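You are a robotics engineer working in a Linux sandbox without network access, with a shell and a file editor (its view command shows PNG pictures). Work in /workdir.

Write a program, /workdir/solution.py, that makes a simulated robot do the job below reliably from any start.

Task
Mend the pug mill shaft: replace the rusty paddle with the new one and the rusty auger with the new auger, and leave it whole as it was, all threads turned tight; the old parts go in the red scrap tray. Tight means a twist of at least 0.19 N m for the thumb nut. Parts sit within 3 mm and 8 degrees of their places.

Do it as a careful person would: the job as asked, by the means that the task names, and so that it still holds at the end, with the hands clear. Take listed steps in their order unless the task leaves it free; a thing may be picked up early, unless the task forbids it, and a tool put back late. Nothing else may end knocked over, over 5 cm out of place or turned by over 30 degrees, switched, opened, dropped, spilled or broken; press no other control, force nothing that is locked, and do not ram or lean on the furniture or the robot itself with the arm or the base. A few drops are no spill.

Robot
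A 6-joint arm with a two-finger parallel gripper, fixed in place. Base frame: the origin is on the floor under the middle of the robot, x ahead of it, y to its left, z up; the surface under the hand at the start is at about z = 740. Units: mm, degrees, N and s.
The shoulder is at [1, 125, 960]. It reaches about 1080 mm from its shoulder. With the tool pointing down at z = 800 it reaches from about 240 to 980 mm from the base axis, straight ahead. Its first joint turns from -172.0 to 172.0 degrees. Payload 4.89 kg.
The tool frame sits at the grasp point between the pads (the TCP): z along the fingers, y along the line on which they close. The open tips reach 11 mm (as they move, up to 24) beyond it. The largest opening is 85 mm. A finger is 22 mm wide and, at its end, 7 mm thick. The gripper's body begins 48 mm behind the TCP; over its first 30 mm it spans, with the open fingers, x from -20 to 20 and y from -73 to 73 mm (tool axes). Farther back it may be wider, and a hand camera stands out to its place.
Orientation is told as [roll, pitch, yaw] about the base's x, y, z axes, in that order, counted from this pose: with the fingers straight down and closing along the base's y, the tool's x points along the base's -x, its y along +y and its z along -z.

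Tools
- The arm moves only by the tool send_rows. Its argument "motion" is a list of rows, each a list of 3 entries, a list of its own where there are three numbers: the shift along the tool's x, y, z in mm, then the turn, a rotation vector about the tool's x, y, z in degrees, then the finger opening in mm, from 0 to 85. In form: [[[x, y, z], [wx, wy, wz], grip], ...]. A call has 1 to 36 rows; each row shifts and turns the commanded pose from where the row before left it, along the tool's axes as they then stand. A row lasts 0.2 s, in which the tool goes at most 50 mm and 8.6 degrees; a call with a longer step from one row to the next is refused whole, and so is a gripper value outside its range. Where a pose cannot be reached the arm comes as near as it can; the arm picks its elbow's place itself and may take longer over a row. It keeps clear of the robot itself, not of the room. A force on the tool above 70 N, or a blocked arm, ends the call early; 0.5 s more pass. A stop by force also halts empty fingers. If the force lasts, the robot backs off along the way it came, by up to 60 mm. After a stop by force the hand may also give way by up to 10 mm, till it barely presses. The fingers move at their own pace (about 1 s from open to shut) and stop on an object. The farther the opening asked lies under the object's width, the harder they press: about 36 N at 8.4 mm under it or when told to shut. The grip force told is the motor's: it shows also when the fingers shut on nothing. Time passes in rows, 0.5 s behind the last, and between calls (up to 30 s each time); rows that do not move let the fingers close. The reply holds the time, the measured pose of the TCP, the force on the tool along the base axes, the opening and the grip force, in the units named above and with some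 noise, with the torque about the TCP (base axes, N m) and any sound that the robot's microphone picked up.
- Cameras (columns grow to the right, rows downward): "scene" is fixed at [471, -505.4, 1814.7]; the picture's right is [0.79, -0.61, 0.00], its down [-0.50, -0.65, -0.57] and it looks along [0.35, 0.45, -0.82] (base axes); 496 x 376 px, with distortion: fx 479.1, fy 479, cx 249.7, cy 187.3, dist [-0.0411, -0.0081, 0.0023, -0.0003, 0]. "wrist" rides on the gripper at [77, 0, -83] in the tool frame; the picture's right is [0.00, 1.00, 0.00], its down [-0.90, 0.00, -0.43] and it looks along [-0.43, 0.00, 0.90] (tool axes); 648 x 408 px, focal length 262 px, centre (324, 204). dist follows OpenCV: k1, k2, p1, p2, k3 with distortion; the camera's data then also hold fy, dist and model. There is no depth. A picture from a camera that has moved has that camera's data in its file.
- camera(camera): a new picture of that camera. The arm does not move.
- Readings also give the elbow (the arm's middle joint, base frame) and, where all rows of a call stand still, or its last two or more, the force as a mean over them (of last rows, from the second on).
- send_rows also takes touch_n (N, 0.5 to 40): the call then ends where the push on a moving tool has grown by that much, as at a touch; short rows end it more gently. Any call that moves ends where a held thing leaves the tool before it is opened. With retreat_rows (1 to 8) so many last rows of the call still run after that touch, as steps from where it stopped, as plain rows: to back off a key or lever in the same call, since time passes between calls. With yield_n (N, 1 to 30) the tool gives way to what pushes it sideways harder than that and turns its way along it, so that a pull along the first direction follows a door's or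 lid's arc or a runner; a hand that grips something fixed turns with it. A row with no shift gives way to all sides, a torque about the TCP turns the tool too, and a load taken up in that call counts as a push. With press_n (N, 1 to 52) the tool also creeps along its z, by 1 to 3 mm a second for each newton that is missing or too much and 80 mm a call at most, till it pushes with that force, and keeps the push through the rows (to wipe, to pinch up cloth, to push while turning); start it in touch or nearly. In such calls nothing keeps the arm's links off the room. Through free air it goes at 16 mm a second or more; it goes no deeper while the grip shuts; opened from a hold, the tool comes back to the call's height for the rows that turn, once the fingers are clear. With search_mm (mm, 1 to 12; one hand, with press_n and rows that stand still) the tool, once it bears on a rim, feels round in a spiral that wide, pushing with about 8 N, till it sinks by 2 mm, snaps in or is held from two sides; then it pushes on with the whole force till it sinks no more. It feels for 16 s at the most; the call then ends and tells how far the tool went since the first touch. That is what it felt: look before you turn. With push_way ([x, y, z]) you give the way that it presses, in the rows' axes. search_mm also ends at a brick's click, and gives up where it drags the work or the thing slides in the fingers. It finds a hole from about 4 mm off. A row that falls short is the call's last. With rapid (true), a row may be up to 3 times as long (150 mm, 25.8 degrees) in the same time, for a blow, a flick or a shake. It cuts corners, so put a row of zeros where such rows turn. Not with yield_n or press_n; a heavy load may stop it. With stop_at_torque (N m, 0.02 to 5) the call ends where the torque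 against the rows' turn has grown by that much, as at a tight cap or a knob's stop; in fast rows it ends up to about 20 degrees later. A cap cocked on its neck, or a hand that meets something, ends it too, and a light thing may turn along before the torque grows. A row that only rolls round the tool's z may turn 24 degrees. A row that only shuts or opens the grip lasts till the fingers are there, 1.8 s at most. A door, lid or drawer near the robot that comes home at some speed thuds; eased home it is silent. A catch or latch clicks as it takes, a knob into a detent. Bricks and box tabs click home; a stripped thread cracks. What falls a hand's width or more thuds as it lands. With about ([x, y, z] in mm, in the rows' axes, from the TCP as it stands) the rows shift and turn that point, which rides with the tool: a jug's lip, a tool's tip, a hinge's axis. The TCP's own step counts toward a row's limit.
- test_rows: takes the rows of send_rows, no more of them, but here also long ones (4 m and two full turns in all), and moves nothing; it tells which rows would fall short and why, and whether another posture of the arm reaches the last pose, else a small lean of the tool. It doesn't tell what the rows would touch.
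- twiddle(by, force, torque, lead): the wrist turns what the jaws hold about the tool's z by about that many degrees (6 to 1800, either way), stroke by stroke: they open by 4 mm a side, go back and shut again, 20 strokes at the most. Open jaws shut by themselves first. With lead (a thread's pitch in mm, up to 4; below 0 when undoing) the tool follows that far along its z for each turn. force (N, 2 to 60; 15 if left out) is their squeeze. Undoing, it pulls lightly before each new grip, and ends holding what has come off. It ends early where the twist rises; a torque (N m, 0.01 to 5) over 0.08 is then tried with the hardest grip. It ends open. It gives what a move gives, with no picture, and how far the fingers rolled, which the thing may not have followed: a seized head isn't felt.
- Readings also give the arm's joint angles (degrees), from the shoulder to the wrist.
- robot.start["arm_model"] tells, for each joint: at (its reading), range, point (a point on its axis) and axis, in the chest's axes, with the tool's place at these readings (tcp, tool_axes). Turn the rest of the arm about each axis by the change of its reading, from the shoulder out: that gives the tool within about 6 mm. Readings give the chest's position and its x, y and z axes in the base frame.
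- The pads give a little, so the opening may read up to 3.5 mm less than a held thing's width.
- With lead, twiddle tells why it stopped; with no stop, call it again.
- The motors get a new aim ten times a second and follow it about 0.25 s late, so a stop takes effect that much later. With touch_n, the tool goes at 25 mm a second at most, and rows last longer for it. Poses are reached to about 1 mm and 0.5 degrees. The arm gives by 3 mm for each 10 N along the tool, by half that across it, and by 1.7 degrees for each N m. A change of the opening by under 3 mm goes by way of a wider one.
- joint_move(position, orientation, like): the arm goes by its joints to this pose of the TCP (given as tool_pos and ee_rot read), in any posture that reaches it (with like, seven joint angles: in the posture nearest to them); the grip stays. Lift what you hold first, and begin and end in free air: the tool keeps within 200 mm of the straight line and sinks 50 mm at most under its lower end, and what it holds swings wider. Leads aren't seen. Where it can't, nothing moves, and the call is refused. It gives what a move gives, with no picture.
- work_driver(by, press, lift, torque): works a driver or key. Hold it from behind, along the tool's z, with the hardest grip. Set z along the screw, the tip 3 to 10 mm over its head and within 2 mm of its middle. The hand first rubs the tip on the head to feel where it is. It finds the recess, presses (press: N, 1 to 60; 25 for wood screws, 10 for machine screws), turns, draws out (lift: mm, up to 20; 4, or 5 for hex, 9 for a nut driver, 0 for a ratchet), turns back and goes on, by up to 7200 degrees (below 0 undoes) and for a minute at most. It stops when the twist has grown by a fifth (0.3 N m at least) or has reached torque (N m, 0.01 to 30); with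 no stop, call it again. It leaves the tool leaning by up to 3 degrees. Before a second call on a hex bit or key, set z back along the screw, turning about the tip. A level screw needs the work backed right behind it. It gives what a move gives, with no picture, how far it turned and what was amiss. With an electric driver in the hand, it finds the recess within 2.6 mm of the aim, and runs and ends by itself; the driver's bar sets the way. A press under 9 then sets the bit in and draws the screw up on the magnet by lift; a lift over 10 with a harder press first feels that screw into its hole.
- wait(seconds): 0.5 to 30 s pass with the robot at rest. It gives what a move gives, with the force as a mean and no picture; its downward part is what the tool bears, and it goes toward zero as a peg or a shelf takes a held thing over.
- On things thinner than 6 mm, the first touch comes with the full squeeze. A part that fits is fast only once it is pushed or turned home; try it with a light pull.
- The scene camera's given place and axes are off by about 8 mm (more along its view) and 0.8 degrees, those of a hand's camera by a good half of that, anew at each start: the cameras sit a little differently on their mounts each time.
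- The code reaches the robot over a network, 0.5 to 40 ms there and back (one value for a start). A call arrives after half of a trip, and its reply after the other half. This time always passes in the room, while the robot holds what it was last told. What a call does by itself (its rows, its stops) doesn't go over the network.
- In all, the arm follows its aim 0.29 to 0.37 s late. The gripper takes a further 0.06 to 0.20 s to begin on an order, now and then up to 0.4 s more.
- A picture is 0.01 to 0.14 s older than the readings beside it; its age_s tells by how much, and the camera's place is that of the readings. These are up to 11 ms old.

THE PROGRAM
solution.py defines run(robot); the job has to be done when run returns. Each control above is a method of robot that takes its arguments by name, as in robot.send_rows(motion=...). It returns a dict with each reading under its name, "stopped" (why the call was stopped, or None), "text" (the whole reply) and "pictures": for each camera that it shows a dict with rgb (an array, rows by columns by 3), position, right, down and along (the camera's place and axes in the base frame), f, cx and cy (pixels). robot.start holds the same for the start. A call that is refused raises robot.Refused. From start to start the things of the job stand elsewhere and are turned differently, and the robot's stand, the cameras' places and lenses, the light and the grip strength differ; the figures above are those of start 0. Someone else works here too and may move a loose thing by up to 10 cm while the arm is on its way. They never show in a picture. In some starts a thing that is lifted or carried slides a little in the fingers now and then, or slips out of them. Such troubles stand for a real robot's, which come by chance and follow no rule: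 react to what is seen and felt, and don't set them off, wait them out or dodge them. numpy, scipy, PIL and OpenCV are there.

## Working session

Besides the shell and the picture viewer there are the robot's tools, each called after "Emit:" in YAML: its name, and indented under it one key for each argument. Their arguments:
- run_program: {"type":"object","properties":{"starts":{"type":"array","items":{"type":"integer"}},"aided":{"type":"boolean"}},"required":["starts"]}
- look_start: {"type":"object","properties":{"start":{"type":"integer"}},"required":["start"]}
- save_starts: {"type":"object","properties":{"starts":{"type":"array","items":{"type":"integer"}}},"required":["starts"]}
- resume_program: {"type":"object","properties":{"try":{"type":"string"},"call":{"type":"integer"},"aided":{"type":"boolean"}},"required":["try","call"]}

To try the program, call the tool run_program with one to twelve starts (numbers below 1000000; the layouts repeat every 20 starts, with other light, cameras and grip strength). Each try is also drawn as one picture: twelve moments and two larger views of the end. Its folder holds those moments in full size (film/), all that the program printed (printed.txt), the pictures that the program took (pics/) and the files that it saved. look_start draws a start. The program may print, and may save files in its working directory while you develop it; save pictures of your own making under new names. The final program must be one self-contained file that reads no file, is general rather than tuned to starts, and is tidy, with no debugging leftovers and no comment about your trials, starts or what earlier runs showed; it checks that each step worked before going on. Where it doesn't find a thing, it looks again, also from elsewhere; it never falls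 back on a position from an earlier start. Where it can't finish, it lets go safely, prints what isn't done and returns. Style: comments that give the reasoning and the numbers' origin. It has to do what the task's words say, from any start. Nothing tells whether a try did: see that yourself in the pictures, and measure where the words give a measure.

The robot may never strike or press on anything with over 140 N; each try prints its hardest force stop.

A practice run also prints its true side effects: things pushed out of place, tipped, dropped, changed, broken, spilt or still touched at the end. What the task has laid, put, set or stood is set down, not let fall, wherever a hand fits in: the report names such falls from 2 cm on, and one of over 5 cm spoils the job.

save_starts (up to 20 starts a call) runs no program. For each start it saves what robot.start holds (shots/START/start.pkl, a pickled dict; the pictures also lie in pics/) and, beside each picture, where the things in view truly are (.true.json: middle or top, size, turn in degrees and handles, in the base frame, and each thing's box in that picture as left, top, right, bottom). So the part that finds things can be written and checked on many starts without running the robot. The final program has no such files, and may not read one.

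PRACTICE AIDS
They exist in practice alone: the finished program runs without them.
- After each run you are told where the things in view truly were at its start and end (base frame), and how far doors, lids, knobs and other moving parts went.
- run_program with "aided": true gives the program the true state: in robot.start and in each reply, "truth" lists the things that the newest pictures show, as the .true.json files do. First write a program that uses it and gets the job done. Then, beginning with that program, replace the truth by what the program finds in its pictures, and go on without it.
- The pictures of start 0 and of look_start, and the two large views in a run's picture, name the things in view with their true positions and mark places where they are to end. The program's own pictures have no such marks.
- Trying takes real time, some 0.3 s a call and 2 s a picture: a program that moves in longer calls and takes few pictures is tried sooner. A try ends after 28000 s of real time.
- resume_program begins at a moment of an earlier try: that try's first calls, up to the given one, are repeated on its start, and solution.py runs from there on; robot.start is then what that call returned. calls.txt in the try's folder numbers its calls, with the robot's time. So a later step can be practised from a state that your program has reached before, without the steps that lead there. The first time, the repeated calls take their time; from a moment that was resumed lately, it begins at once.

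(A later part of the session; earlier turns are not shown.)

```bash
cd /workdir; ls; ls dev runs; wc -l src/*; cat build.sh; cat src/a_geom.py src/b_shapes.py
```

```text
build.sh
dev
dump.py
pics
runs
shots
solution.py
src
start0
dev:
base.py
calls.sh
e1.py
e2.py
e3.py
e4.py
e5.py
e6.py
kin0.py
leaflets.pkl
lib.py
mont.py
shape_out.json
shapefit.py
show.py
t1.py
t2.py
t3.py
t4.py
t5.py
t6.py
t7.py
wrap.py
x1.py

runs:
002_start0
003_start0
004_start0
005_start0
006_start0
007_start0
008_start1
009_start0
009_start2
009_start3
009_start4
009_start5
009_start6
009_start7
009_start8
010_start0
010_start1
010_start11
010_start8
  169 src/a_geom.py
  116 src/b_shapes.py
  186 src/c_view.py
  172 src/d_find.py
  241 src/e_arm.py
  250 src/f_bench.py
  453 src/g_job.py
 1587 total
#!/bin/bash
# usage: build.sh [extra dev files...]
cd /workdir; cat src/*.py "$@" > solution.py; python -c "import ast;ast.parse(open('solution.py').read())"; wc -l solution.py
import functools
import itertools

import cv2
import numpy as np
from scipy import ndimage
from scipy.spatial.distance import cdist
from scipy.spatial.transform import Rotation

# ---------------------------------------------------------------------------------------------
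# Poses: 4 x 4 matrices, mm and degrees
# ---------------------------------------------------------------------------------------------

UP = np.array([0.0, 0.0, 1.0])
TOOL_DOWN = np.diag([-1.0, 1.0, -1.0])  # the tool's axes at roll = pitch = yaw = 0


def rot(vector):
    return Rotation.from_rotvec(np.array(vector, float), degrees=True).as_matrix()


def rotvec(matrix):
    return Rotation.from_matrix(matrix[:3, :3]).as_rotvec(degrees=True)


def pose(place=(0, 0, 0), axes=None):
    result = np.eye(4)
    result[:3, 3] = place
    if axes is not None:
        result[:3, :3] = axes
    return result


def upright(place, yaw):
    return pose(place, rot([0, 0, yaw]))


def inv(frame):
    return pose(-frame[:3, :3].T @ frame[:3, 3], frame[:3, :3].T)


def apply(frame, points):
    return np.asarray(points, float) @ frame[:3, :3].T + frame[:3, 3]


def shifted(frame, by):
    return pose(frame[:3, 3] + by, frame[:3, :3])


def apart(a, b):
    """Distance and angle between two poses."""
    return np.linalg.norm(a[:3, 3] - b[:3, 3]), np.linalg.norm(rotvec(inv(a) @ b))


def wrap(angle, period=360.0):
    return (angle + period / 2) % period - period / 2


def bearing(vector):
    return np.degrees(np.arctan2(vector[1], vector[0]))


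def heading(angle):
    return np.array([np.cos(np.radians(angle)), np.sin(np.radians(angle)), 0.0])


def yaw_of(frame):
    return bearing(frame[:2, 0])


def tilt_of(frame):
    return np.degrees(np.arccos(np.clip(frame[2, 2], -1, 1)))


def tool_axes(yaw, lean):
    """Fingers down, then swung by `lean` towards the heading `yaw`; the camera goes under."""
    return rot([0, 0, yaw]) @ rot([0, -lean, 0]) @ TOOL_DOWN


# ---------------------------------------------------------------------------------------------
# Shapes, measured on close pictures. Each has its origin in the middle of its foot, z up.
# ---------------------------------------------------------------------------------------------

class Mesh:
    """Closed solids, each given as a row of outlines with equally many corners."""

    def __init__(self, *solids):
        corners, faces = [], []
        for rings in solids:
            rings = np.array(rings, float)
            count, n = rings.shape[:2]
            looped = np.allclose(rings[0], rings[-1])
            index = np.arange(count * n).reshape(count, n)
            if looped:
                index[-1] = index[0]
            a, b = index[:-1], index[1:]
            c, d = np.roll(a, -1, 1), np.roll(b, -1, 1)
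            new = [np.stack(t, -1).reshape(-1, 3) for t in ((a, c, d), (a, d, b))]
            if not looped:
                for ring in (index[0, ::-1], index[-1]):
                    new.append([(ring[0], ring[k], ring[k + 1]) for k in range(1, n - 1)])
            new, points = np.vstack(new), rings.reshape(-1, 3)
            if np.linalg.det(points[new]).sum() < 0:  # a negative volume: wound inside out
                new = new[:, ::-1]
            faces.append(new + sum(map(len, corners)))
            corners.append(points)
        self.corners, self.faces = np.vstack(corners), np.vstack(faces)
        self.triangles = t = self.corners[self.faces]
        normals = np.cross(t[:, 1] - t[:, 0], t[:, 2] - t[:, 0])
        self.normals = normals / np.linalg.norm(normals, axis=1, keepdims=True)
        sides = {}
        for k, face in enumerate(self.faces.tolist()):
            for edge in zip(face, face[1:] + face[:1]):
                sides.setdefault(tuple(sorted(edge)), []).append(k)
        edges, sides = np.array(list(sides)), np.array(list(sides.values()))
        bend = (self.normals[sides[:, 0]] * self.normals[sides[:, 1]]).sum(1)
        real = bend < 0.9999
        self.edges, self.sides, self.sharp = edges[real], sides[real], bend[real] < 0.75
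        self.clouds = {}

    def outline(self, eye):
        """The edges that show from `eye`, unless hidden: silhouettes and creases."""
        front = ((eye - self.triangles[:, 0]) * self.normals).sum(1)[self.sides] > 0
        return self.edges[(front[:, 0] != front[:, 1]) | (self.sharp & front[:, 0])]

    def hides(self, eye, points, slack=1.5):
        """Which points lie over `slack` mm behind a face, as seen from `eye`."""
        t = self.triangles - eye
        depth = (t[:, 0] * self.normals).sum(1)
        front = depth < 0
        rays = points - eye
        rays = rays * (1 - slack / np.linalg.norm(rays, axis=1, keepdims=True))
        hit = rays @ self.normals[front].T < depth[front]
        for k in range(3):
            hit &= rays @ np.cross(t[front, k], t[front, (k + 1) % 3]).T <= 0
        return hit.any(1)

    def cloud(self, step):
        """Points all over the surface, about `step` apart."""
        if step not in self.clouds:
            points = []
            for a, b, c in self.triangles:
                n = int(1.5 * max(np.linalg.norm(b - a), np.linalg.norm(c - a)) / step) + 1
                i, j = np.triu_indices(n + 1)
                points.append(a + np.outer(i, b - a) / n + np.outer(n - j, c - a) / n)
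            points = np.vstack([self.corners] + points)
            self.clouds[step] = points[np.unique(np.round(points / step), axis=0, return_index=True)[1]]
        return self.clouds[step]


def circle(radius, z, n=32):
    a = np.arange(n) * 2 * np.pi / n
    return np.stack([radius * np.cos(a), radius * np.sin(a), np.full(n, z)], 1)


def square(half, z, n=32):
    ring = circle(1.0, z, n)
    ring[:, :2] *= half / np.abs(ring[:, :2]).max(1, keepdims=True)
    return ring


def oblong(half_x, half_y, z):
    return np.array([[half_x, half_y, z], [-half_x, half_y, z], [-half_x, -half_y, z], [half_x, -half_y, z]])


def box(low, high):
    middle, half = (np.add(high, low)) / 2, np.subtract(high, low) / 2
    return [oblong(half[0], half[1], side * half[2]) + middle for side in (-1, 1)]


HUB = 18.0  # radius of the hubs and of the nut
PADDLE_HEIGHT, AUGER_HEIGHT, NUT_HEIGHT = 28.0, 54.0, 17.0
# Heights on the shaft, over the table.
FIRST_PADDLE = 40.0
PADDLES = 4
AUGER_FOOT = FIRST_PADDLE + PADDLES * PADDLE_HEIGHT
NUT_FOOT = AUGER_FOOT + AUGER_HEIGHT + 0.5
SQUARE_TOP, STUD_TOP = 198.0, 226.0
THREAD_PITCH, THREAD_RUN = 1.25, 7.5  # M8; the nut is free after six turns
TRAY_HALF, TRAY_RIM, TRAY_FLOOR = np.array([95.0, 88.5]), 30.0, 4.0


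def hub(height, bore):
    radius = HUB - 0.1
    return [circle(radius, 0), circle(radius, height), square(bore, height), square(bore, 0), circle(radius, 0)]


def blade(turn):
    """A flat plate, pitched by 30 degrees; its half width at four distances from the axis."""
    frame = pose([0, 0, PADDLE_HEIGHT / 2], rot([0, 0, turn]) @ rot([30, 0, 0]))
    return [apply(frame, oblong(half, 2.65, x)[:, [2, 0, 1]])
            for x, half in ((14, 9.1), (48, 13.9), (61, 13.9), (65.8, 10))]


def flight(turn):
    """Half a turn of a screw, 3 mm thick, that rises by 24 mm."""
    section = oblong(14.5, 1.4, 0)[:, [0, 2, 1]] + [31.5, 0, 0]
    return [apply(upright([0, 0, 5 + 24 * s], turn + 180 * s), section) for s in np.linspace(0, 1, 17)]


def turned(*profile):
    return [circle(radius, z) for radius, z in profile]


PADDLE = Mesh(hub(PADDLE_HEIGHT, 9.1), blade(0), blade(180))
AUGER = Mesh(hub(AUGER_HEIGHT, 9.1), flight(0), flight(180))
NUT = Mesh(turned((4.3, 0), (8, 0), (8, 3), (17.7, 3), (17.7, NUT_HEIGHT), (4.3, NUT_HEIGHT), (4.3, 0)))
STAND = Mesh(box([-70, -70, 0], [70, 70, 8.5]), turned((27, 8), (27, 30)), turned((19, 29), (19, FIRST_PADDLE)),
             [oblong(7.9, 7.9, 39), oblong(7.9, 7.9, SQUARE_TOP), oblong(5.6, 5.6, 204)],
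             [circle(3.6, 203, 16), circle(3.6, STUD_TOP - 0.5, 16)])
TRAY = Mesh([oblong(*(TRAY_HALF - inset), z)
             for inset, z in ((4, 0), (0, TRAY_RIM), (4, TRAY_RIM), (7, TRAY_FLOOR))])
# The leaflet is a folded card: its face leans back, along y, from the front edge; its back is upright.
LEAFLET = Mesh(*([np.array([[x, foot, 0], [x, 180, 271], [x, 182, 270], [x, foot + 2, 0]]) for x in (-215, 215)]
                 for foot in (0, 186)))


def finger_tip(opening):
    """How far the tips reach beyond the TCP: they swing on 57 mm links, from 11 to 24 mm."""
    return np.sqrt(57.2 ** 2 - (opening / 2 - 5.6) ** 2) - 32.6


def hand_boxes(opening):
    """Low and high corners, in tool axes, of boxes that cover the hand. The pads come first."""
    h, tip = opening / 2, finger_tip(opening)
    finger = np.array([[(-11, h, tip - 38), (11, h + 7.5, tip)],
                       [(-8, h + 7, tip - 45), (8, h + 14, tip - 4)],
                       [(-20, h + 1, tip - 60), (20, h + 16, tip - 39)],
                       [(-15, h + 10, tip - 72), (15, h + 32, tip - 46)],
                       [(-20, 0.55 * h, -100), (20, 60 + 0.3 * h, tip - 58)]])
    other = finger.copy()
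    other[:, :, 1] = -finger[:, ::-1, 1]
    body = [[(-22, -40, -100), (22, 40, -56)],      # palm
            [(-38, -38, -190), (38, 38, -90)],      # motor and force sensor
            [(-56, -21, -119), (-30, 21, -82)],     # box on the back of the hand
            [(36, -8, -126), (72, 8, -100)],        # camera's stalk
            [(65, -22, -113), (99, 22, -92)],       # camera: it is tilted, so two boxes
            [(72, -22, -95), (92, 22, -79)]]
    return np.vstack([np.stack([finger, other], 1).reshape(-1, 2, 3), body])


def hub_grip(yaw, lean, floor):
    """The tool's pose, in a round part's axes, with the pads' lowest corner `floor` over its foot.

    The part's axis runs through the pads' middle at no lean, and through that corner at 45 degrees."""
    axes, side = tool_axes(yaw, lean), 1 if lean >= 0 else -1
    corner = floor * UP - heading(yaw) * side * 11 * (1 - abs(lean) / 45)
    return pose(corner - axes @ [11 * side, 0, finger_tip(2 * HUB)], axes)


class Kind:
    """A shape, the turn after which it looks the same, and its grips as (cost, tool pose)."""

    def __init__(self, mesh, period, grips=()):
        self.mesh, self.period, self.grips = mesh, period, list(grips)
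        self.low, self.high = mesh.corners.min(0), mesh.corners.max(0)
        self.middle = (self.low + self.high) / 2
        self.radius = (self.high - self.middle).max()


# A paddle sits 100 mm and more below the top of the shaft, and the palm is only 56 mm behind
# the TCP. So the hand leans out of the shaft's way, along a blade, which lies between the fingers.
PADDLE_KIND = Kind(PADDLE, 180, [(abs(lean - 42) / 4 + abs(skew) / 4, hub_grip(yaw + skew, lean, 3))
                                 for yaw in (0, 180) for skew in (0, -15, 15) for lean in (42, 47, 20, 0, -20)])
# The auger is held above its flights (30.5 mm). A lean helps only to reach farther out.
AUGER_KIND = Kind(AUGER, 180, [(abs(lean) / 15 + (yaw % 90 != 0) + (yaw % 180 != 0) / 2, hub_grip(yaw, lean, 33))
                               for yaw in range(0, 360, 30) for lean in (0, 15, 30, 45, -30)])
NUT_KIND = Kind(NUT, 0, [(abs(lean) / 15, hub_grip(yaw, lean, 2.5))
                         for yaw in range(0, 360, 20) for lean in (0, 20, 35, 45, -30)])
TRAY_KIND, LEAFLET_KIND, STAND_KIND = Kind(TRAY, 180), Kind(LEAFLET, 360), Kind(STAND, 90)


class Thing:
    def __init__(self, name, kind, colour):
        self.name, self.kind, self.colour = name, kind, colour
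        self.pose = None     # where it was last seen
        self.lost = True     # it isn't there any more, or it hasn't been seen yet
        self.fallen = False  # it may lie any way up

    def stands_at(self, frame):
        self.pose, self.lost, self.fallen = frame, False, False

    @property
    def middle(self):
        return apply(self.pose, self.kind.middle)
```

```bash
cd /workdir; cat src/c_view.py src/d_find.py
```

```text
# ---------------------------------------------------------------------------------------------
# Pictures, and shapes fitted to the edges in them
# ---------------------------------------------------------------------------------------------

class View:
    """One picture with its camera. `eye` is the camera's pose, corrected for its mount."""

    def __init__(self, picture, tool=None, opening=None, mount=np.eye(4), grey=None):
        self.rgb = cv2.GaussianBlur(np.asarray(picture["rgb"], np.float32), (0, 0), 0.7)
        self.size = np.array(self.rgb.shape[1::-1])
        axes = np.array([picture["right"], picture["down"], picture["along"]], float).T
        self.told = pose(picture["position"], Rotation.from_matrix(axes).as_matrix())
        self.focal = np.array([picture["f"], picture.get("fy", picture["f"])])
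        self.centre = np.array([picture["cx"], picture["cy"]]) - 0.5  # pixel middles
        self.dist = np.array(picture.get("dist", np.zeros(5)), float)
        self.tool, self.opening = tool, opening
        self.set_mount(mount)
        # The table fills most of a picture; its grey takes out the light and the colour cast.
        self.grey = np.median(self.rgb[self.free], axis=0) if grey is None else grey

    def set_mount(self, mount, margin=5):
        """Correct the camera's pose, and mark the pixels that the fingers leave free."""
        self.eye = self.told @ mount
        covered = np.zeros(self.rgb.shape[:2], np.uint8)
        if self.tool is not None:
            for low, high in hand_boxes(self.opening)[:11]:
                corners = apply(self.tool, np.vstack(box(np.maximum(low, [-99, -99, -85]), high)))
                cv2.fillConvexPoly(covered, cv2.convexHull(self.project(corners).astype(np.int32)), 1)
        self.free = cv2.dilate(covered, np.ones((margin, margin), np.uint8)) == 0

    def project(self, points, eye=None):
        local = apply(inv(self.eye if eye is None else eye), points)
        xy = local[..., :2] / np.maximum(local[..., 2:], 1.0)
        if self.dist.any():
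            r2 = np.minimum((xy ** 2).sum(-1, keepdims=True), 1.0)
            xy = xy * (1 + self.dist[0] * r2 + self.dist[1] * r2 ** 2)
        return xy * self.focal + self.centre

    def on_level(self, pixels, z):
        """Where the rays through these pixels meet the level z."""
        xy = (np.asarray(pixels, float) - self.centre) / self.focal
        r2 = (xy ** 2).sum(-1, keepdims=True)
        xy = xy / (1 + self.dist[0] * r2 + self.dist[1] * r2 ** 2)
        rays = np.concatenate([xy, np.ones_like(r2)], -1) @ self.eye[:3, :3].T
        return self.eye[:3, 3] + rays * (z - self.eye[2, 3]) / np.minimum(rays[..., 2:], -1e-3)

    def shows(self, pixels):
        inside = ((pixels > 3) & (pixels < self.size - 4)).all(-1)
        return inside & self.read(self.free, pixels)

    def read(self, image, pixels):
        at = np.clip(np.round(pixels), 0, self.size - 1).astype(int)
        return image[at[..., 1], at[..., 0]]

    def colours(self):
        """A mask for each colour, by the logarithms of red/green and green/blue against the table.

        The things read: tray (0.8, 0.1), rust (0.3, 0.13), brass (0.2, 0.8), new auger (-0.45, -0.45)."""
        red, green, blue = np.moveaxis(np.log((self.rgb + 4) / (self.grey + 4)), 2, 0)
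        a, b = red - green, green - blue
        plain = (np.abs(a + 0.03) < 0.13) & (np.abs(b + 0.04) < 0.16)
        glare = (green > 0.6) & (a > -0.12) & (b > 0.22)  # brass that mirrors a lamp is pale yellow
        return {"red": (a > 0.52) & (b < 0.35),
                "rust": (a > 0.16) & (a < 0.52) & (b > 0) & (b < 0.33),
                "brass": (a > 0) & (a < 0.52) & (b > 0.36) | glare,
                "blue": (a < -0.2) & (b < -0.25),
                "steel": plain,
                "white": plain & (green > 0.35)}

    def edge_maps(self):
        """For eight directions of an edge's normal: how clearly (0 to 1) one passes near each pixel."""
        level = np.linalg.norm(self.rgb, axis=2) + 40
        dx, dy = (cv2.Sobel(self.rgb, -1, *order) / 8 for order in ((1, 0), (0, 1)))
        slopes = np.array([np.linalg.norm(dx * np.cos(a) + dy * np.sin(a), axis=2) / level
                           for a in np.arange(8, dtype=np.float32) * np.pi / 8])
        contrast = np.maximum(slopes - np.roll(slopes, 4, axis=0), 0) / 0.03
        return np.array([cv2.GaussianBlur(cv2.dilate(c ** 2 / (1 + c ** 2), None), (0, 0), 1) for c in contrast])

    def busy(self):
        return self.edge_maps.max(0) > 0.5

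    def steepness(self, point):
        """The angle at which the camera looks down on a point."""
        ray = self.eye[:3, 3] - point
        return bearing([np.hypot(*ray[:2]), ray[2]])

    def cover(self, bodies):
        """Leave out the pixels of these bodies from now on."""
        self.free &= ~self.covered_by(bodies)

    def covered_by(self, bodies):
        mask = np.zeros(self.rgb.shape[:2], np.uint8)
        for mesh, frame in bodies:
            world = apply(frame, mesh.triangles)
            ahead = (apply(inv(self.eye), world)[..., 2] > 10).all(1)
            for corners in self.project(world[ahead]).astype(np.int32):
                cv2.fillConvexPoly(mask, corners, 1)
        return cv2.dilate(mask, np.ones((7, 7), np.uint8)) > 0

    def hidden(self, points, bodies):
        result = np.zeros(len(points), bool)
        for mesh, frame in bodies:
            back = inv(frame)
            result[~result] = mesh.hides(apply(back, self.eye[:3, 3]), apply(back, points[~result]))
        return result

    def edge_points(self, mesh, frame, others=(), spacing=3.0):
        """Points on a body's visible edges, in its own axes, and the edges' normals in the picture."""
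        ends = mesh.corners[mesh.outline(apply(inv(frame), self.eye[:3, 3]))]
        run = np.diff(self.project(apply(frame, ends)), axis=1)[:, 0]
        length = np.linalg.norm(run, axis=1) + 1e-6
        total = np.concatenate([[0], np.cumsum(np.minimum(length, 400))])
        along = np.interp(np.arange(spacing / 2, total[-1], spacing), total, np.arange(len(total)))
        edge, share = along.astype(int), along[:, None] % 1
        points = ends[edge, 0] * (1 - share) + ends[edge, 1] * share
        world = apply(frame, points)
        seen = self.shows(self.project(world))
        seen[seen] = ~self.hidden(world[seen], [(mesh, frame), *others])
        return points[seen], (run / length[:, None])[edge[seen]] @ [[0, 1], [-1, 0]]

    def edges_across(self, pixels, normals, reach):
        """Offsets and weights (0 to 1) of the colour edges within `reach` along each normal."""
        steps = np.arange(-reach - 1, reach + 1.01, 0.5)
        profile = 0
        for aside in (-1, 0, 1):  # a mean along the edge tells it from grain and from crossing edges
            start = pixels + aside * normals @ [[0, 1], [-1, 0]]
            at = (start[:, None] + normals[:, None] * steps[:, None]).astype(np.float32)
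            profile = profile + cv2.remap(self.rgb, at, None, cv2.INTER_CUBIC, borderMode=cv2.BORDER_REPLICATE) / 3
        slope = np.linalg.norm(profile[:, 2:] - profile[:, :-2], axis=2)
        a, b, c = slope[:, :-2], slope[:, 1:-1], slope[:, 2:]
        peak = (b > a) & (b >= c)
        offsets = steps[2:-2] + 0.25 * peak * (a - c) / np.minimum(a - 2 * b + c, -1e-6)
        # The table's mottling changes by under 2 % a pixel; half weight is given at twice that.
        contrast = b / (np.linalg.norm(profile[:, 2:-2], axis=2) + 40) / 0.04
        return offsets, peak * contrast ** 3 / (1 + contrast ** 3)


def fit_edges(views, model, start, spread, widths, others=()):
    """Fit the numbers that `model` turns into (bodies, mount or None) to the edges in the views.

    `spread` is how far each number is expected to lie from `start`. Each point of the model is
    drawn to the edges near it; what counts as near shrinks through `widths` (pixels).
    Gives the numbers, and the share of the points that then lie on an edge."""
    start, spread = np.array(start, float), np.array(spread, float)
    values, score = start.copy(), 0.0
    for width in widths:
        bodies, mount = model(values)
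        points, normals, found = [], [], []
        for view in views:
            if mount is not None:
                view.set_mount(mount, margin=int(5 + 4 * width))
            for k, (mesh, frame) in enumerate(bodies):
                own, across = view.edge_points(mesh, frame, [*bodies[:k], *bodies[k + 1:], *others])
                if len(own):
                    points.append((view, k, own))
                    normals.append(across)
                    found.append(view.edges_across(view.project(apply(frame, own)), across, 3 * width + 1))
        if sum(map(len, normals)) < 20:
            return values, 0.0
        normals = np.vstack(normals)
        offsets, weights = (np.vstack(column) for column in zip(*found))

        def pixels(numbers):
            frames, fix = model(numbers)
            return np.vstack([v.project(apply(frames[i][1], p), None if fix is None else v.told @ fix)
                              for v, i, p in points])

        now = pixels(values)
        slopes = np.stack([((pixels(values + 0.01 * unit) - now) * normals).sum(1) / 0.01
                           for unit in np.eye(len(values))], 1)
        change = np.zeros(len(values))
        stiffness = (1 + width ** 2) * 4 / spread ** 2  # neighbouring points err alike, some four at a time
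        for _ in range(6):
            near = weights * np.exp(-0.5 * ((offsets - (slopes @ change)[:, None]) / width) ** 2)
            total = near.sum(1) + 1e-9
            aim, trust = (near * offsets).sum(1) / total, total / (total + 0.3)
            change = np.linalg.solve(slopes.T @ (slopes * trust[:, None]) + np.diag(stiffness),
                                     slopes.T @ (trust * aim) + stiffness * (start - values))
        values = values + change
        score = (weights * np.exp(-0.5 * (offsets - (slopes @ change)[:, None]) ** 2)).max(1).mean()
    return values, score


# ---------------------------------------------------------------------------------------------
# Finding things
# ---------------------------------------------------------------------------------------------

# How far a pose may be off, as shifts along and turns about the base's axes.
LYING = (15, 15, 0.3, 0.2, 0.2, 15)
SETTLED = (5, 5, 1, 0.2, 0.2, 5)
ANYHOW = (15, 15, 6, 20, 20, 20)


def moved(frame, middle, numbers):
    """The pose shifted by three numbers and turned, about the body's middle, by three more."""
    centre = apply(frame, middle)
    return pose(centre + numbers[:3], rot(numbers[3:])) @ shifted(frame, -centre)


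def refine(views, thing, guess, spread, widths, others=()):
    """The thing's pose near `guess`, and how well (0 to 1) its edges and its colour agree there."""
    kind = thing.kind
    numbers, score = fit_edges(views, lambda n: ([(kind.mesh, moved(guess, kind.middle, n))], None),
                               np.zeros(6), spread, widths, others)
    frame = moved(guess, kind.middle, numbers)
    return frame, score * min(1.0, colour_share(views, thing, frame, others) / 0.7)


def colour_share(views, thing, frame, others=()):
    """The share of the thing's visible surface that has its colour, were it at that pose."""
    points = apply(frame, thing.kind.mesh.cloud(round(thing.kind.radius / 8)))
    agree = []
    for view in views:
        pixels = view.project(points)
        seen = view.shows(pixels) & ~view.hidden(points, others)
        agree.extend(view.read(ndimage.binary_dilation(view.colours[thing.colour]), pixels[seen]))
    return np.mean(agree) if agree else 0.0


def seen_share(view, thing, frame, others=()):
    points = apply(frame, thing.kind.mesh.cloud(round(thing.kind.radius / 8)))
    return np.mean(view.shows(view.project(points)) & ~view.hidden(points, others))


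def level_grid(centre, radius, z, step):
    line = np.arange(-radius, radius + 1, step)
    x, y = np.meshgrid(centre[0] + line, centre[1] + line)
    return np.stack([x, y, np.full_like(x, z, dtype=float)], -1)


def likely_spots(view, thing, centre, radius, table, others, count=3):
    """Places on the table where the thing's colour shows; for grey steel, where edges crowd."""
    if thing.colour == "steel":
        marks = view.busy & ~view.covered_by(others)
        others = ()
    else:
        marks = view.colours[thing.colour]
    step = max(4.0, thing.kind.radius / 12)
    grid = level_grid(centre, radius + thing.kind.radius, table + thing.kind.middle[2], step)
    pixels = view.project(grid)
    marked = view.read(marks, pixels) & view.shows(pixels)
    marked[marked] = ~view.hidden(grid[marked], others)
    density = ndimage.gaussian_filter(marked.astype(float), 0.45 * thing.kind.radius / step, mode="constant")
    peaks = (density == ndimage.maximum_filter(density, 5)) & (density > 0.04)
    return grid[peaks][np.argsort(-density[peaks])[:count]]


def slide(view, thing, frame, reach, others):
    """Slide the thing's outline over the picture by up to `reach` mm; gives the best score and pose."""
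    kind = thing.kind
    middle = apply(frame, kind.middle)
    scale = view.focal[0] / max(apply(inv(view.eye), middle)[2], 50)  # pixels a mm
    points, normals = view.edge_points(kind.mesh, frame, others, max(1.5, kind.radius * scale / 9))
    if len(points) < 25:
        return 0.0, frame
    line = np.arange(-int(reach * scale / 2), int(reach * scale / 2) + 1) * 2
    shifts = np.stack(np.meshgrid(line, line), -1).reshape(-1, 1, 2)
    at = np.clip(np.round(view.project(apply(frame, points))).astype(int) + shifts, 0, view.size - 1)
    direction = np.round(np.arctan2(normals[:, 1], normals[:, 0]) * 8 / np.pi).astype(int) % 8
    scores = view.edge_maps[direction, at[..., 1], at[..., 0]].mean(1)
    inside = view.project(apply(frame, kind.mesh.cloud(round(kind.radius / 3)) * 0.9 + kind.middle * 0.1))
    scores *= 0.5 + view.read(view.colours[thing.colour], inside + shifts).mean(1)
    best = scores.argmax()
    return scores[best], shifted(frame, view.on_level(view.project(middle) + shifts[best, 0], middle[2]) - middle)


def resting(kind, axes, spot, table):
    """The pose with these axes, the middle over `spot` and the lowest point on the table."""
    place = np.asarray(spot, float) - axes @ kind.middle
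    place[2] = table - (kind.mesh.corners @ axes[2]).min()
    return pose(place, axes)


def attitudes(kind, any_way_up):
    """Axes to try: upright at every yaw, or with the own axis in every direction."""
    if not any_way_up:
        return [rot([0, 0, yaw]) for yaw in np.arange(0, max(kind.period, 1), 7.5)]
    most = 90 if kind is PADDLE_KIND else 180  # a paddle is the same either way up
    return [rot([0, 0, yaw]) @ rot([0, tilt, 0]) @ rot([0, 0, spin])
            for tilt in np.arange(0, most + 1, 22.5)
            for yaw in np.linspace(0, 360, 1 + int(17 * np.sin(np.radians(tilt))), endpoint=False)
            for spin in range(0, max(kind.period, 1), 15 if kind is PADDLE_KIND else 30)]


def search(view, thing, centre, radius, table, others, any_way_up=False):
    """Poses of the thing within `radius` of `centre` as (pose, score), the best first."""
    tries = [slide(view, thing, resting(thing.kind, axes, spot, table), 0.5 * thing.kind.radius, others)
             for spot in likely_spots(view, thing, centre, radius, table, others)
             for axes in attitudes(thing.kind, any_way_up)]
    tries.sort(key=lambda t: -t[0])
    found = [refine([view], thing, frame, ANYHOW if any_way_up else LYING, (3, 2, 1.3, 0.9), others)
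             for score, frame in tries[:12 if any_way_up else 4] if score > 0]
    return sorted(found, key=lambda f: -f[1])


def stack_seats():
    """The poses of the paddles (from the lowest up), the auger and the nut in the stand's axes."""
    return ([upright([0, 0, FIRST_PADDLE + k * PADDLE_HEIGHT], 90 * (k % 2)) for k in range(PADDLES)]
            + [pose([0, 0, AUGER_FOOT]), pose([0, 0, NUT_FOOT])])


def whole_shaft(stand):
    meshes = [PADDLE] * PADDLES + [AUGER, NUT]
    return [(STAND, stand)] + [(mesh, stand @ seat) for mesh, seat in zip(meshes, stack_seats())]


def spot_shaft(view, table):
    """Where the picture shows brass at the nut's height over rust at the auger's, or None."""
    density = 1.0
    for colour, height, blur in (("brass", NUT_FOOT + 10, 2), ("rust", AUGER_FOOT + 20, 4)):
        pixels = view.project(level_grid((0, 0), 1200, table + height, 6))
        marked = view.read(view.colours[colour], pixels) & view.shows(pixels)
        # Less the same, blurred more widely: a patch counts, a floor or wall of that colour doesn't.
        near, wide = (ndimage.gaussian_filter(marked.astype(float), b) for b in (blur, 3 * blur))
        density = density * np.maximum(near - 1.5 * wide, 0)
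    if density.max() < 0.01:
        return None
    return level_grid((0, 0), 1200, table, 6).reshape(-1, 3)[density.argmax()]


def fit_shaft(views, stand, mount, widths, free_mount=True):
    """Fit the stand (place and yaw) and the camera's mount to views of the whole shaft."""
    def unpack(n):
        return shifted(stand, n[:3]) @ upright((0, 0, 0), n[3]), mount @ pose(n[4:7], rot(n[7:]))

    def model(n):
        frame, fix = unpack(n)
        return whole_shaft(frame), fix

    # The hand camera is told to be off by about 5 mm and half a degree.
    spread = np.concatenate([[30, 30, 10, 15], np.array([5, 5, 5, 0.6, 0.6, 0.6]) * (1 if free_mount else 0.01)])
    numbers, score = fit_edges(views, model, np.zeros(10), spread, widths)
    return (*unpack(numbers), score)


def find_leaflet(views, leaflet, centre):
    """The pose of the white card near `centre` and its score. It faces the robot, roughly."""
    # Pairs of points just inside and just outside its border, in the card's own axes.
    border = square(1.0, 0, 24)[:, :2]
    span = np.array([[LEAFLET_KIND.high[0], 0, 0], LEAFLET_KIND.middle])
    inner, outer = (LEAFLET_KIND.middle + share * border @ span for share in (0.87, 1.13))
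    places = level_grid(centre, 700, centre[2], 25).reshape(-1, 3)
    tries = []
    for yaw in bearing(centre) - 90 + np.arange(-90, 91, 10):
        axes, scores = rot([0, 0, yaw]), np.zeros(len(places))
        for view in views:
            a, b = (view.project(places[:, None] + points @ axes.T) for points in (inner, outer))
            white = view.colours["white"].astype(int)
            scores += ((view.read(white, a) - view.read(white, b)) * view.shows(a) * view.shows(b)).sum(1)
        tries.append((scores.max(), pose(places[scores.argmax()], axes)))
    tries.sort(key=lambda t: -t[0])
    return max((refine(views, leaflet, frame, (40, 40, 0.3, 0.2, 0.2, 15), (8, 6, 4, 3, 2, 1.3))
                for _, frame in tries[:3]), key=lambda found: found[1])
```

```bash
cd /workdir; cat src/e_arm.py
```

```text
# ---------------------------------------------------------------------------------------------
# The arm
# ---------------------------------------------------------------------------------------------

class Setback(Exception):
    """A step didn't work, but it may when it is begun anew."""


class Slipped(Setback):
    """The held part has left the fingers."""


class GiveUp(Exception):
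    """The job can't be finished."""


class Kinematics:
    """The six joints, elbow up and wrist down as at the start. Lengths are those of arm_model."""

    UPPER, FORE, ASIDE, WRIST, HAND = 425.0, 392.0, 134.0, 100.0, 242.0

    def __init__(self, start):
        model = start["arm_model"]
        self.origin = np.add(start["chest position"], model["point"][0])
        self.low, self.high = np.delete(model["range"], 2, axis=0).T + [[7], [-7]]
        # With the elbow or the wrist nearly straight the tool can't be steered finely.
        self.low[2], self.low[4], self.high[4] = 16, 20, 160

    def joints(self, tool):
        """The joint angles for a pose of the tool, or None if it is out of range."""
        wrist = tool[:3, 3] - self.HAND * tool[:3, 2] - self.origin
        radius = np.hypot(*wrist[:2])
        if radius < 300:  # nearer in, the hand would meet the robot's own stand
            return None
        first = bearing(wrist) - np.degrees(np.arcsin(self.ASIDE / radius))
        out, side = heading(first), heading(first + 90)
        link = np.cross(tool[:3, 2], side)
        link /= np.linalg.norm(link) + 1e-9
        end = wrist - self.WRIST * link
        far, high = end @ out, end[2]
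        bend = (far ** 2 + high ** 2 - self.UPPER ** 2 - self.FORE ** 2) / (2 * self.UPPER * self.FORE)
        if abs(bend) > 1:
            return None
        third = np.arccos(bend)
        second = np.arctan2(far, high) - np.arctan2(self.FORE * np.sin(third), self.UPPER + self.FORE * bend)
        q = np.degrees([0, second, third, second + third + np.arctan2(link[2], link @ out),
                        np.arccos(np.clip(tool[:3, 2] @ side, -1, 1)),
                        np.arctan2(link @ tool[:3, 1], -link @ tool[:3, 0])])
        q[0], q[3] = wrap(first), wrap(q[3] - 100) + 100
        return q if (q > self.low).all() and (q < self.high).all() else None

    def links(self, q):
        """The tool's pose, and the points between which the arm's links run from the elbow on."""
        out, side = heading(q[0]), heading(q[0] + 90)

        def way(angle):
            return np.sin(np.radians(angle)) * out + np.cos(np.radians(angle)) * UP

        elbow = self.origin + self.UPPER * way(q[1])
        end = elbow + self.FORE * way(q[1] + q[2])
        link = way(q[1] + q[2] - q[3] + 90)
        wrist = end + self.ASIDE * side + self.WRIST * link
        z = rot(-link * q[4]) @ side
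        x = rot(z * q[5]) @ -link
        return (pose(wrist + self.HAND * z, np.array([x, np.cross(z, x), z]).T),
                np.array([elbow, end, end + self.ASIDE * side, wrist, wrist + 50 * z]))


class Arm:
    """Sends rows, and keeps the commanded pose (`aim`) and the latest readings (`at` is the pose)."""

    SIDEWAYS_GIVE = 0.15  # mm a newton, across the tool

    def __init__(self, robot):
        self.robot = robot
        self.kinematics = Kinematics(robot.start)
        self.read(robot.start)
        self.aim, self.asked, self.held_width = self.at, min(self.opening, 85.0), None

    def read(self, reply):
        axes = Rotation.from_euler("xyz", reply["ee_rot"], degrees=True).as_matrix() @ TOOL_DOWN
        self.at = pose(reply["tool_pos"], axes)
        self.q = np.delete(reply["joint angles"], 2)
        self.force = np.array(reply.get("mean force", reply["contact_force"]))
        self.moment, self.opening = np.array(reply["moment"]), reply["width"]

    def follow(self, poses, **options):
        """Go through the poses, one a row. True if it got there, False if a touch or force ended it."""
        for first in range(0, len(poses), 36):
            chunk = poses[first:first + 36]
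            steps = [inv(a) @ b for a, b in zip([self.aim, *chunk], chunk)]
            reply = self.robot.send_rows(motion=[[step[:3, 3].round(4).tolist(), rotvec(step).round(4).tolist(),
                                                  float(self.asked)] for step in steps], **options)
            self.read(reply)
            self.aim = self.at if reply["stopped"] else chunk[-1]
            if self.held_width is not None and self.opening < self.held_width - 6:
                self.held_width = None
                raise Slipped("it left the fingers")
            if reply["stopped"]:
                return False
        return True

    def line(self, target, step=12.0, turn=4.0, **options):
        """Go straight to a pose, by at most `step` mm and `turn` degrees a row."""
        start = self.aim
        distance, angle = apart(start, target)
        count = int(max(distance / step, angle / turn)) + 1
        shift, spin = target[:3, 3] - start[:3, 3], rotvec(inv(start) @ target)
        return self.follow([pose(start[:3, 3] + s * shift, start[:3, :3] @ rot(s * spin))
                            for s in np.arange(1, count + 1) / count], **options)

    def settle(self, target, within=0.5, **options):
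        """Take out the 1 to 3 mm by which the arm misses its aim after a move."""
        for _ in range(4):
            miss = self.at[:3, 3] - target[:3, 3]
            if np.hypot(*miss[:2]) < within and abs(miss[2]) < 1 and apart(self.at, target)[1] < 0.6:
                break
            self.aim = self.at
            self.line(target, **options)
        self.aim = self.at

    def feel(self, rows=3):
        """The mean force on the tool at rest."""
        self.follow([self.aim] * rows)
        return self.force

    def open(self, opening):
        self.held_width = None
        if abs(opening - self.asked) > 0.1:
            self.asked = opening
            self.follow([self.aim])

    def shut(self, width):
        """Grip with the full force. True if something of about this width is between the pads."""
        self.asked = width - 14  # enough for the full force, but empty fingers don't close on the shaft
        self.follow([self.aim])
        if abs(self.opening - width) > 2:
            self.feel()  # the fingers are sometimes late
        # The pads give by up to 3.5 mm.
        self.held_width = self.opening if -4.5 < self.opening - width < 3 else None
        return self.held_width is not None

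    def roll(self, angle, pitch=0.0, turn=23.5, about=(0, 0, 0), **options):
        """Turn about a line along the tool's z, advancing by `pitch` mm a turn."""
        count = int(abs(angle) / turn) + 1
        return self.follow([self.aim @ upright(about + UP * pitch * a / 360, a) @ pose(-np.array(about))
                            for a in angle * np.arange(1, count + 1) / count], **options)


class Room:
    """What the arm has to keep clear of: the table, and points on the surfaces of the things."""

    LINK_RADIUS = 62  # the wrist's housings, with their caps

    def __init__(self, kinematics, table, bodies, step=6):
        self.kinematics, self.table = kinematics, table
        self.points = np.vstack([np.empty((0, 3))] + [apply(frame, mesh.cloud(16 if mesh is LEAFLET else step))
                                                      for mesh, frame in bodies])

    def gap(self, frame, boxes, most=60.0):
        """The least distance, up to `most`, of the things from boxes given in that frame."""
        local = apply(inv(frame), self.points)
        local = local[((local > boxes.min((0, 1)) - most) & (local < boxes.max((0, 1)) + most)).all(1), None]
        outside = np.maximum(np.maximum(boxes[:, 0] - local, local - boxes[:, 1]), 0)
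        return np.sqrt((outside ** 2).sum(2).min(initial=most ** 2))

    def part_gap(self, kind, frame, most=60.0):
        """The same for a part, leaving out what it stands on. The auger and the nut count as drums."""
        local = apply(inv(frame), self.points)
        local = local[self.points[:, 2] > apply(frame, kind.mesh.corners)[:, 2].min() + 2]
        outside = np.maximum(np.maximum(kind.low - local, local - kind.high), 0)
        if kind is not PADDLE_KIND:
            outside[:, 0], outside[:, 1] = np.maximum(np.hypot(*local[:, :2].T) - kind.high[0], 0), 0
        return np.sqrt((outside ** 2).sum(1).min(initial=most ** 2))

    def clearance(self, tool, opening, load=None, q=None):
        """The room round the arm, the hand and its load (kind, pose in the tool), or -1 out of reach.

        The finger tips may come close to the table: they count only when they are within 1 mm."""
        q = self.kinematics.joints(tool) if q is None else q
        if q is None:
            return -1.0
        boxes = hand_boxes(opening)
        lowest = tool[2, 3] + np.minimum(*(boxes * tool[2, :3]).swapaxes(0, 1)).sum(1) - self.table
        gaps = [self.gap(tool, boxes), 2 * lowest[4:].min(), 0.0 if lowest[:4].min() < 1 else np.inf]
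        joints = self.kinematics.links(q)[1]
        balls = np.vstack([np.linspace(a, b, n) for a, b, n in zip(joints, joints[1:], (9, 3, 3, 2))])
        gaps.append(balls[:, 2].min() - self.table - self.LINK_RADIUS)
        gaps.append(cdist(balls, self.points[::3]).min(initial=np.inf) - self.LINK_RADIUS)
        if load is not None:
            kind, frame = load[0], tool @ load[1]
            gaps.append(self.gap(frame, np.array([[kind.low, kind.high]])))
            gaps.append(apply(frame, kind.mesh.corners)[:, 2].min() - self.table)
        return min(gaps)

    def leg(self, a, b):
        """Joint angles, row by row, from a to b: gently off and gently to a halt."""
        samples = [self.kinematics.links(q)[0] for q in np.linspace(a, b, 7)]
        # A row may go 50 mm and 8.6 degrees; the easing runs 4/3 of the mean pace in the middle.
        rows = max(max(d / 46, angle / 8) for d, angle in map(apart, samples, samples[1:])) * 6
        count = int(rows * 4 / 3) + 2
        middles = (np.arange(count) + 0.5) / count
        pace = np.minimum(1, 4 * np.minimum(middles, 1 - middles))
        return list(a + np.outer(np.cumsum(pace) / pace.sum(), b - a))

    def over(self, tool, height):
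        """Joint angles for the tool raised to that height, and drawn in as far as it takes."""
        inward = -heading(bearing(tool[:3, 3]))
        for back in range(0, 301, 20):
            q = self.kinematics.joints(shifted(tool, UP * max(0, height - tool[2, 3]) + back * inward))
            if q is not None:
                return q
        return None

    def route(self, start, goal, opening, load=None):
        """Tool poses, row by row, of a free way from the joint angles `start` to a pose, or None."""
        end = self.kinematics.joints(goal)
        if end is None:
            return None
        here = self.kinematics.links(start)[0]
        ends = [(here, self.clearance(here, opening, load, start)), (goal, self.clearance(goal, opening, load))]

        def free(q, growth):
            # 30 mm all round, for the arm cuts corners; less only where the two ends have less.
            tool = self.kinematics.links(q)[0]
            wanted = min([30] + [0.8 * gap - 1 + growth * apart(tool, frame)[0] for frame, gap in ends])
            return self.clearance(tool, opening, load, q) >= wanted

        heights = [None] + [self.table + h for h in (130, 220, 310, 400)]
        choices = sorted(itertools.product(range(len(heights)), repeat=2), key=lambda c: (max(c), sum(c)))
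        for growth, (first, last) in itertools.product((0.12, 0.015), choices):
            vias = [self.over(tool, heights[k]) for tool, k in ((here, first), (goal, last)) if k]
            if any(q is None for q in vias):
                continue
            stops = [start, *vias, end]
            rows = [q for a, b in zip(stops, stops[1:]) if np.abs(a - b).max() > 0.3 for q in self.leg(a, b)]
            if all(free(q, growth) for q in rows[::4] + rows):
                return [self.kinematics.links(q)[0] for q in rows]
        return None
```

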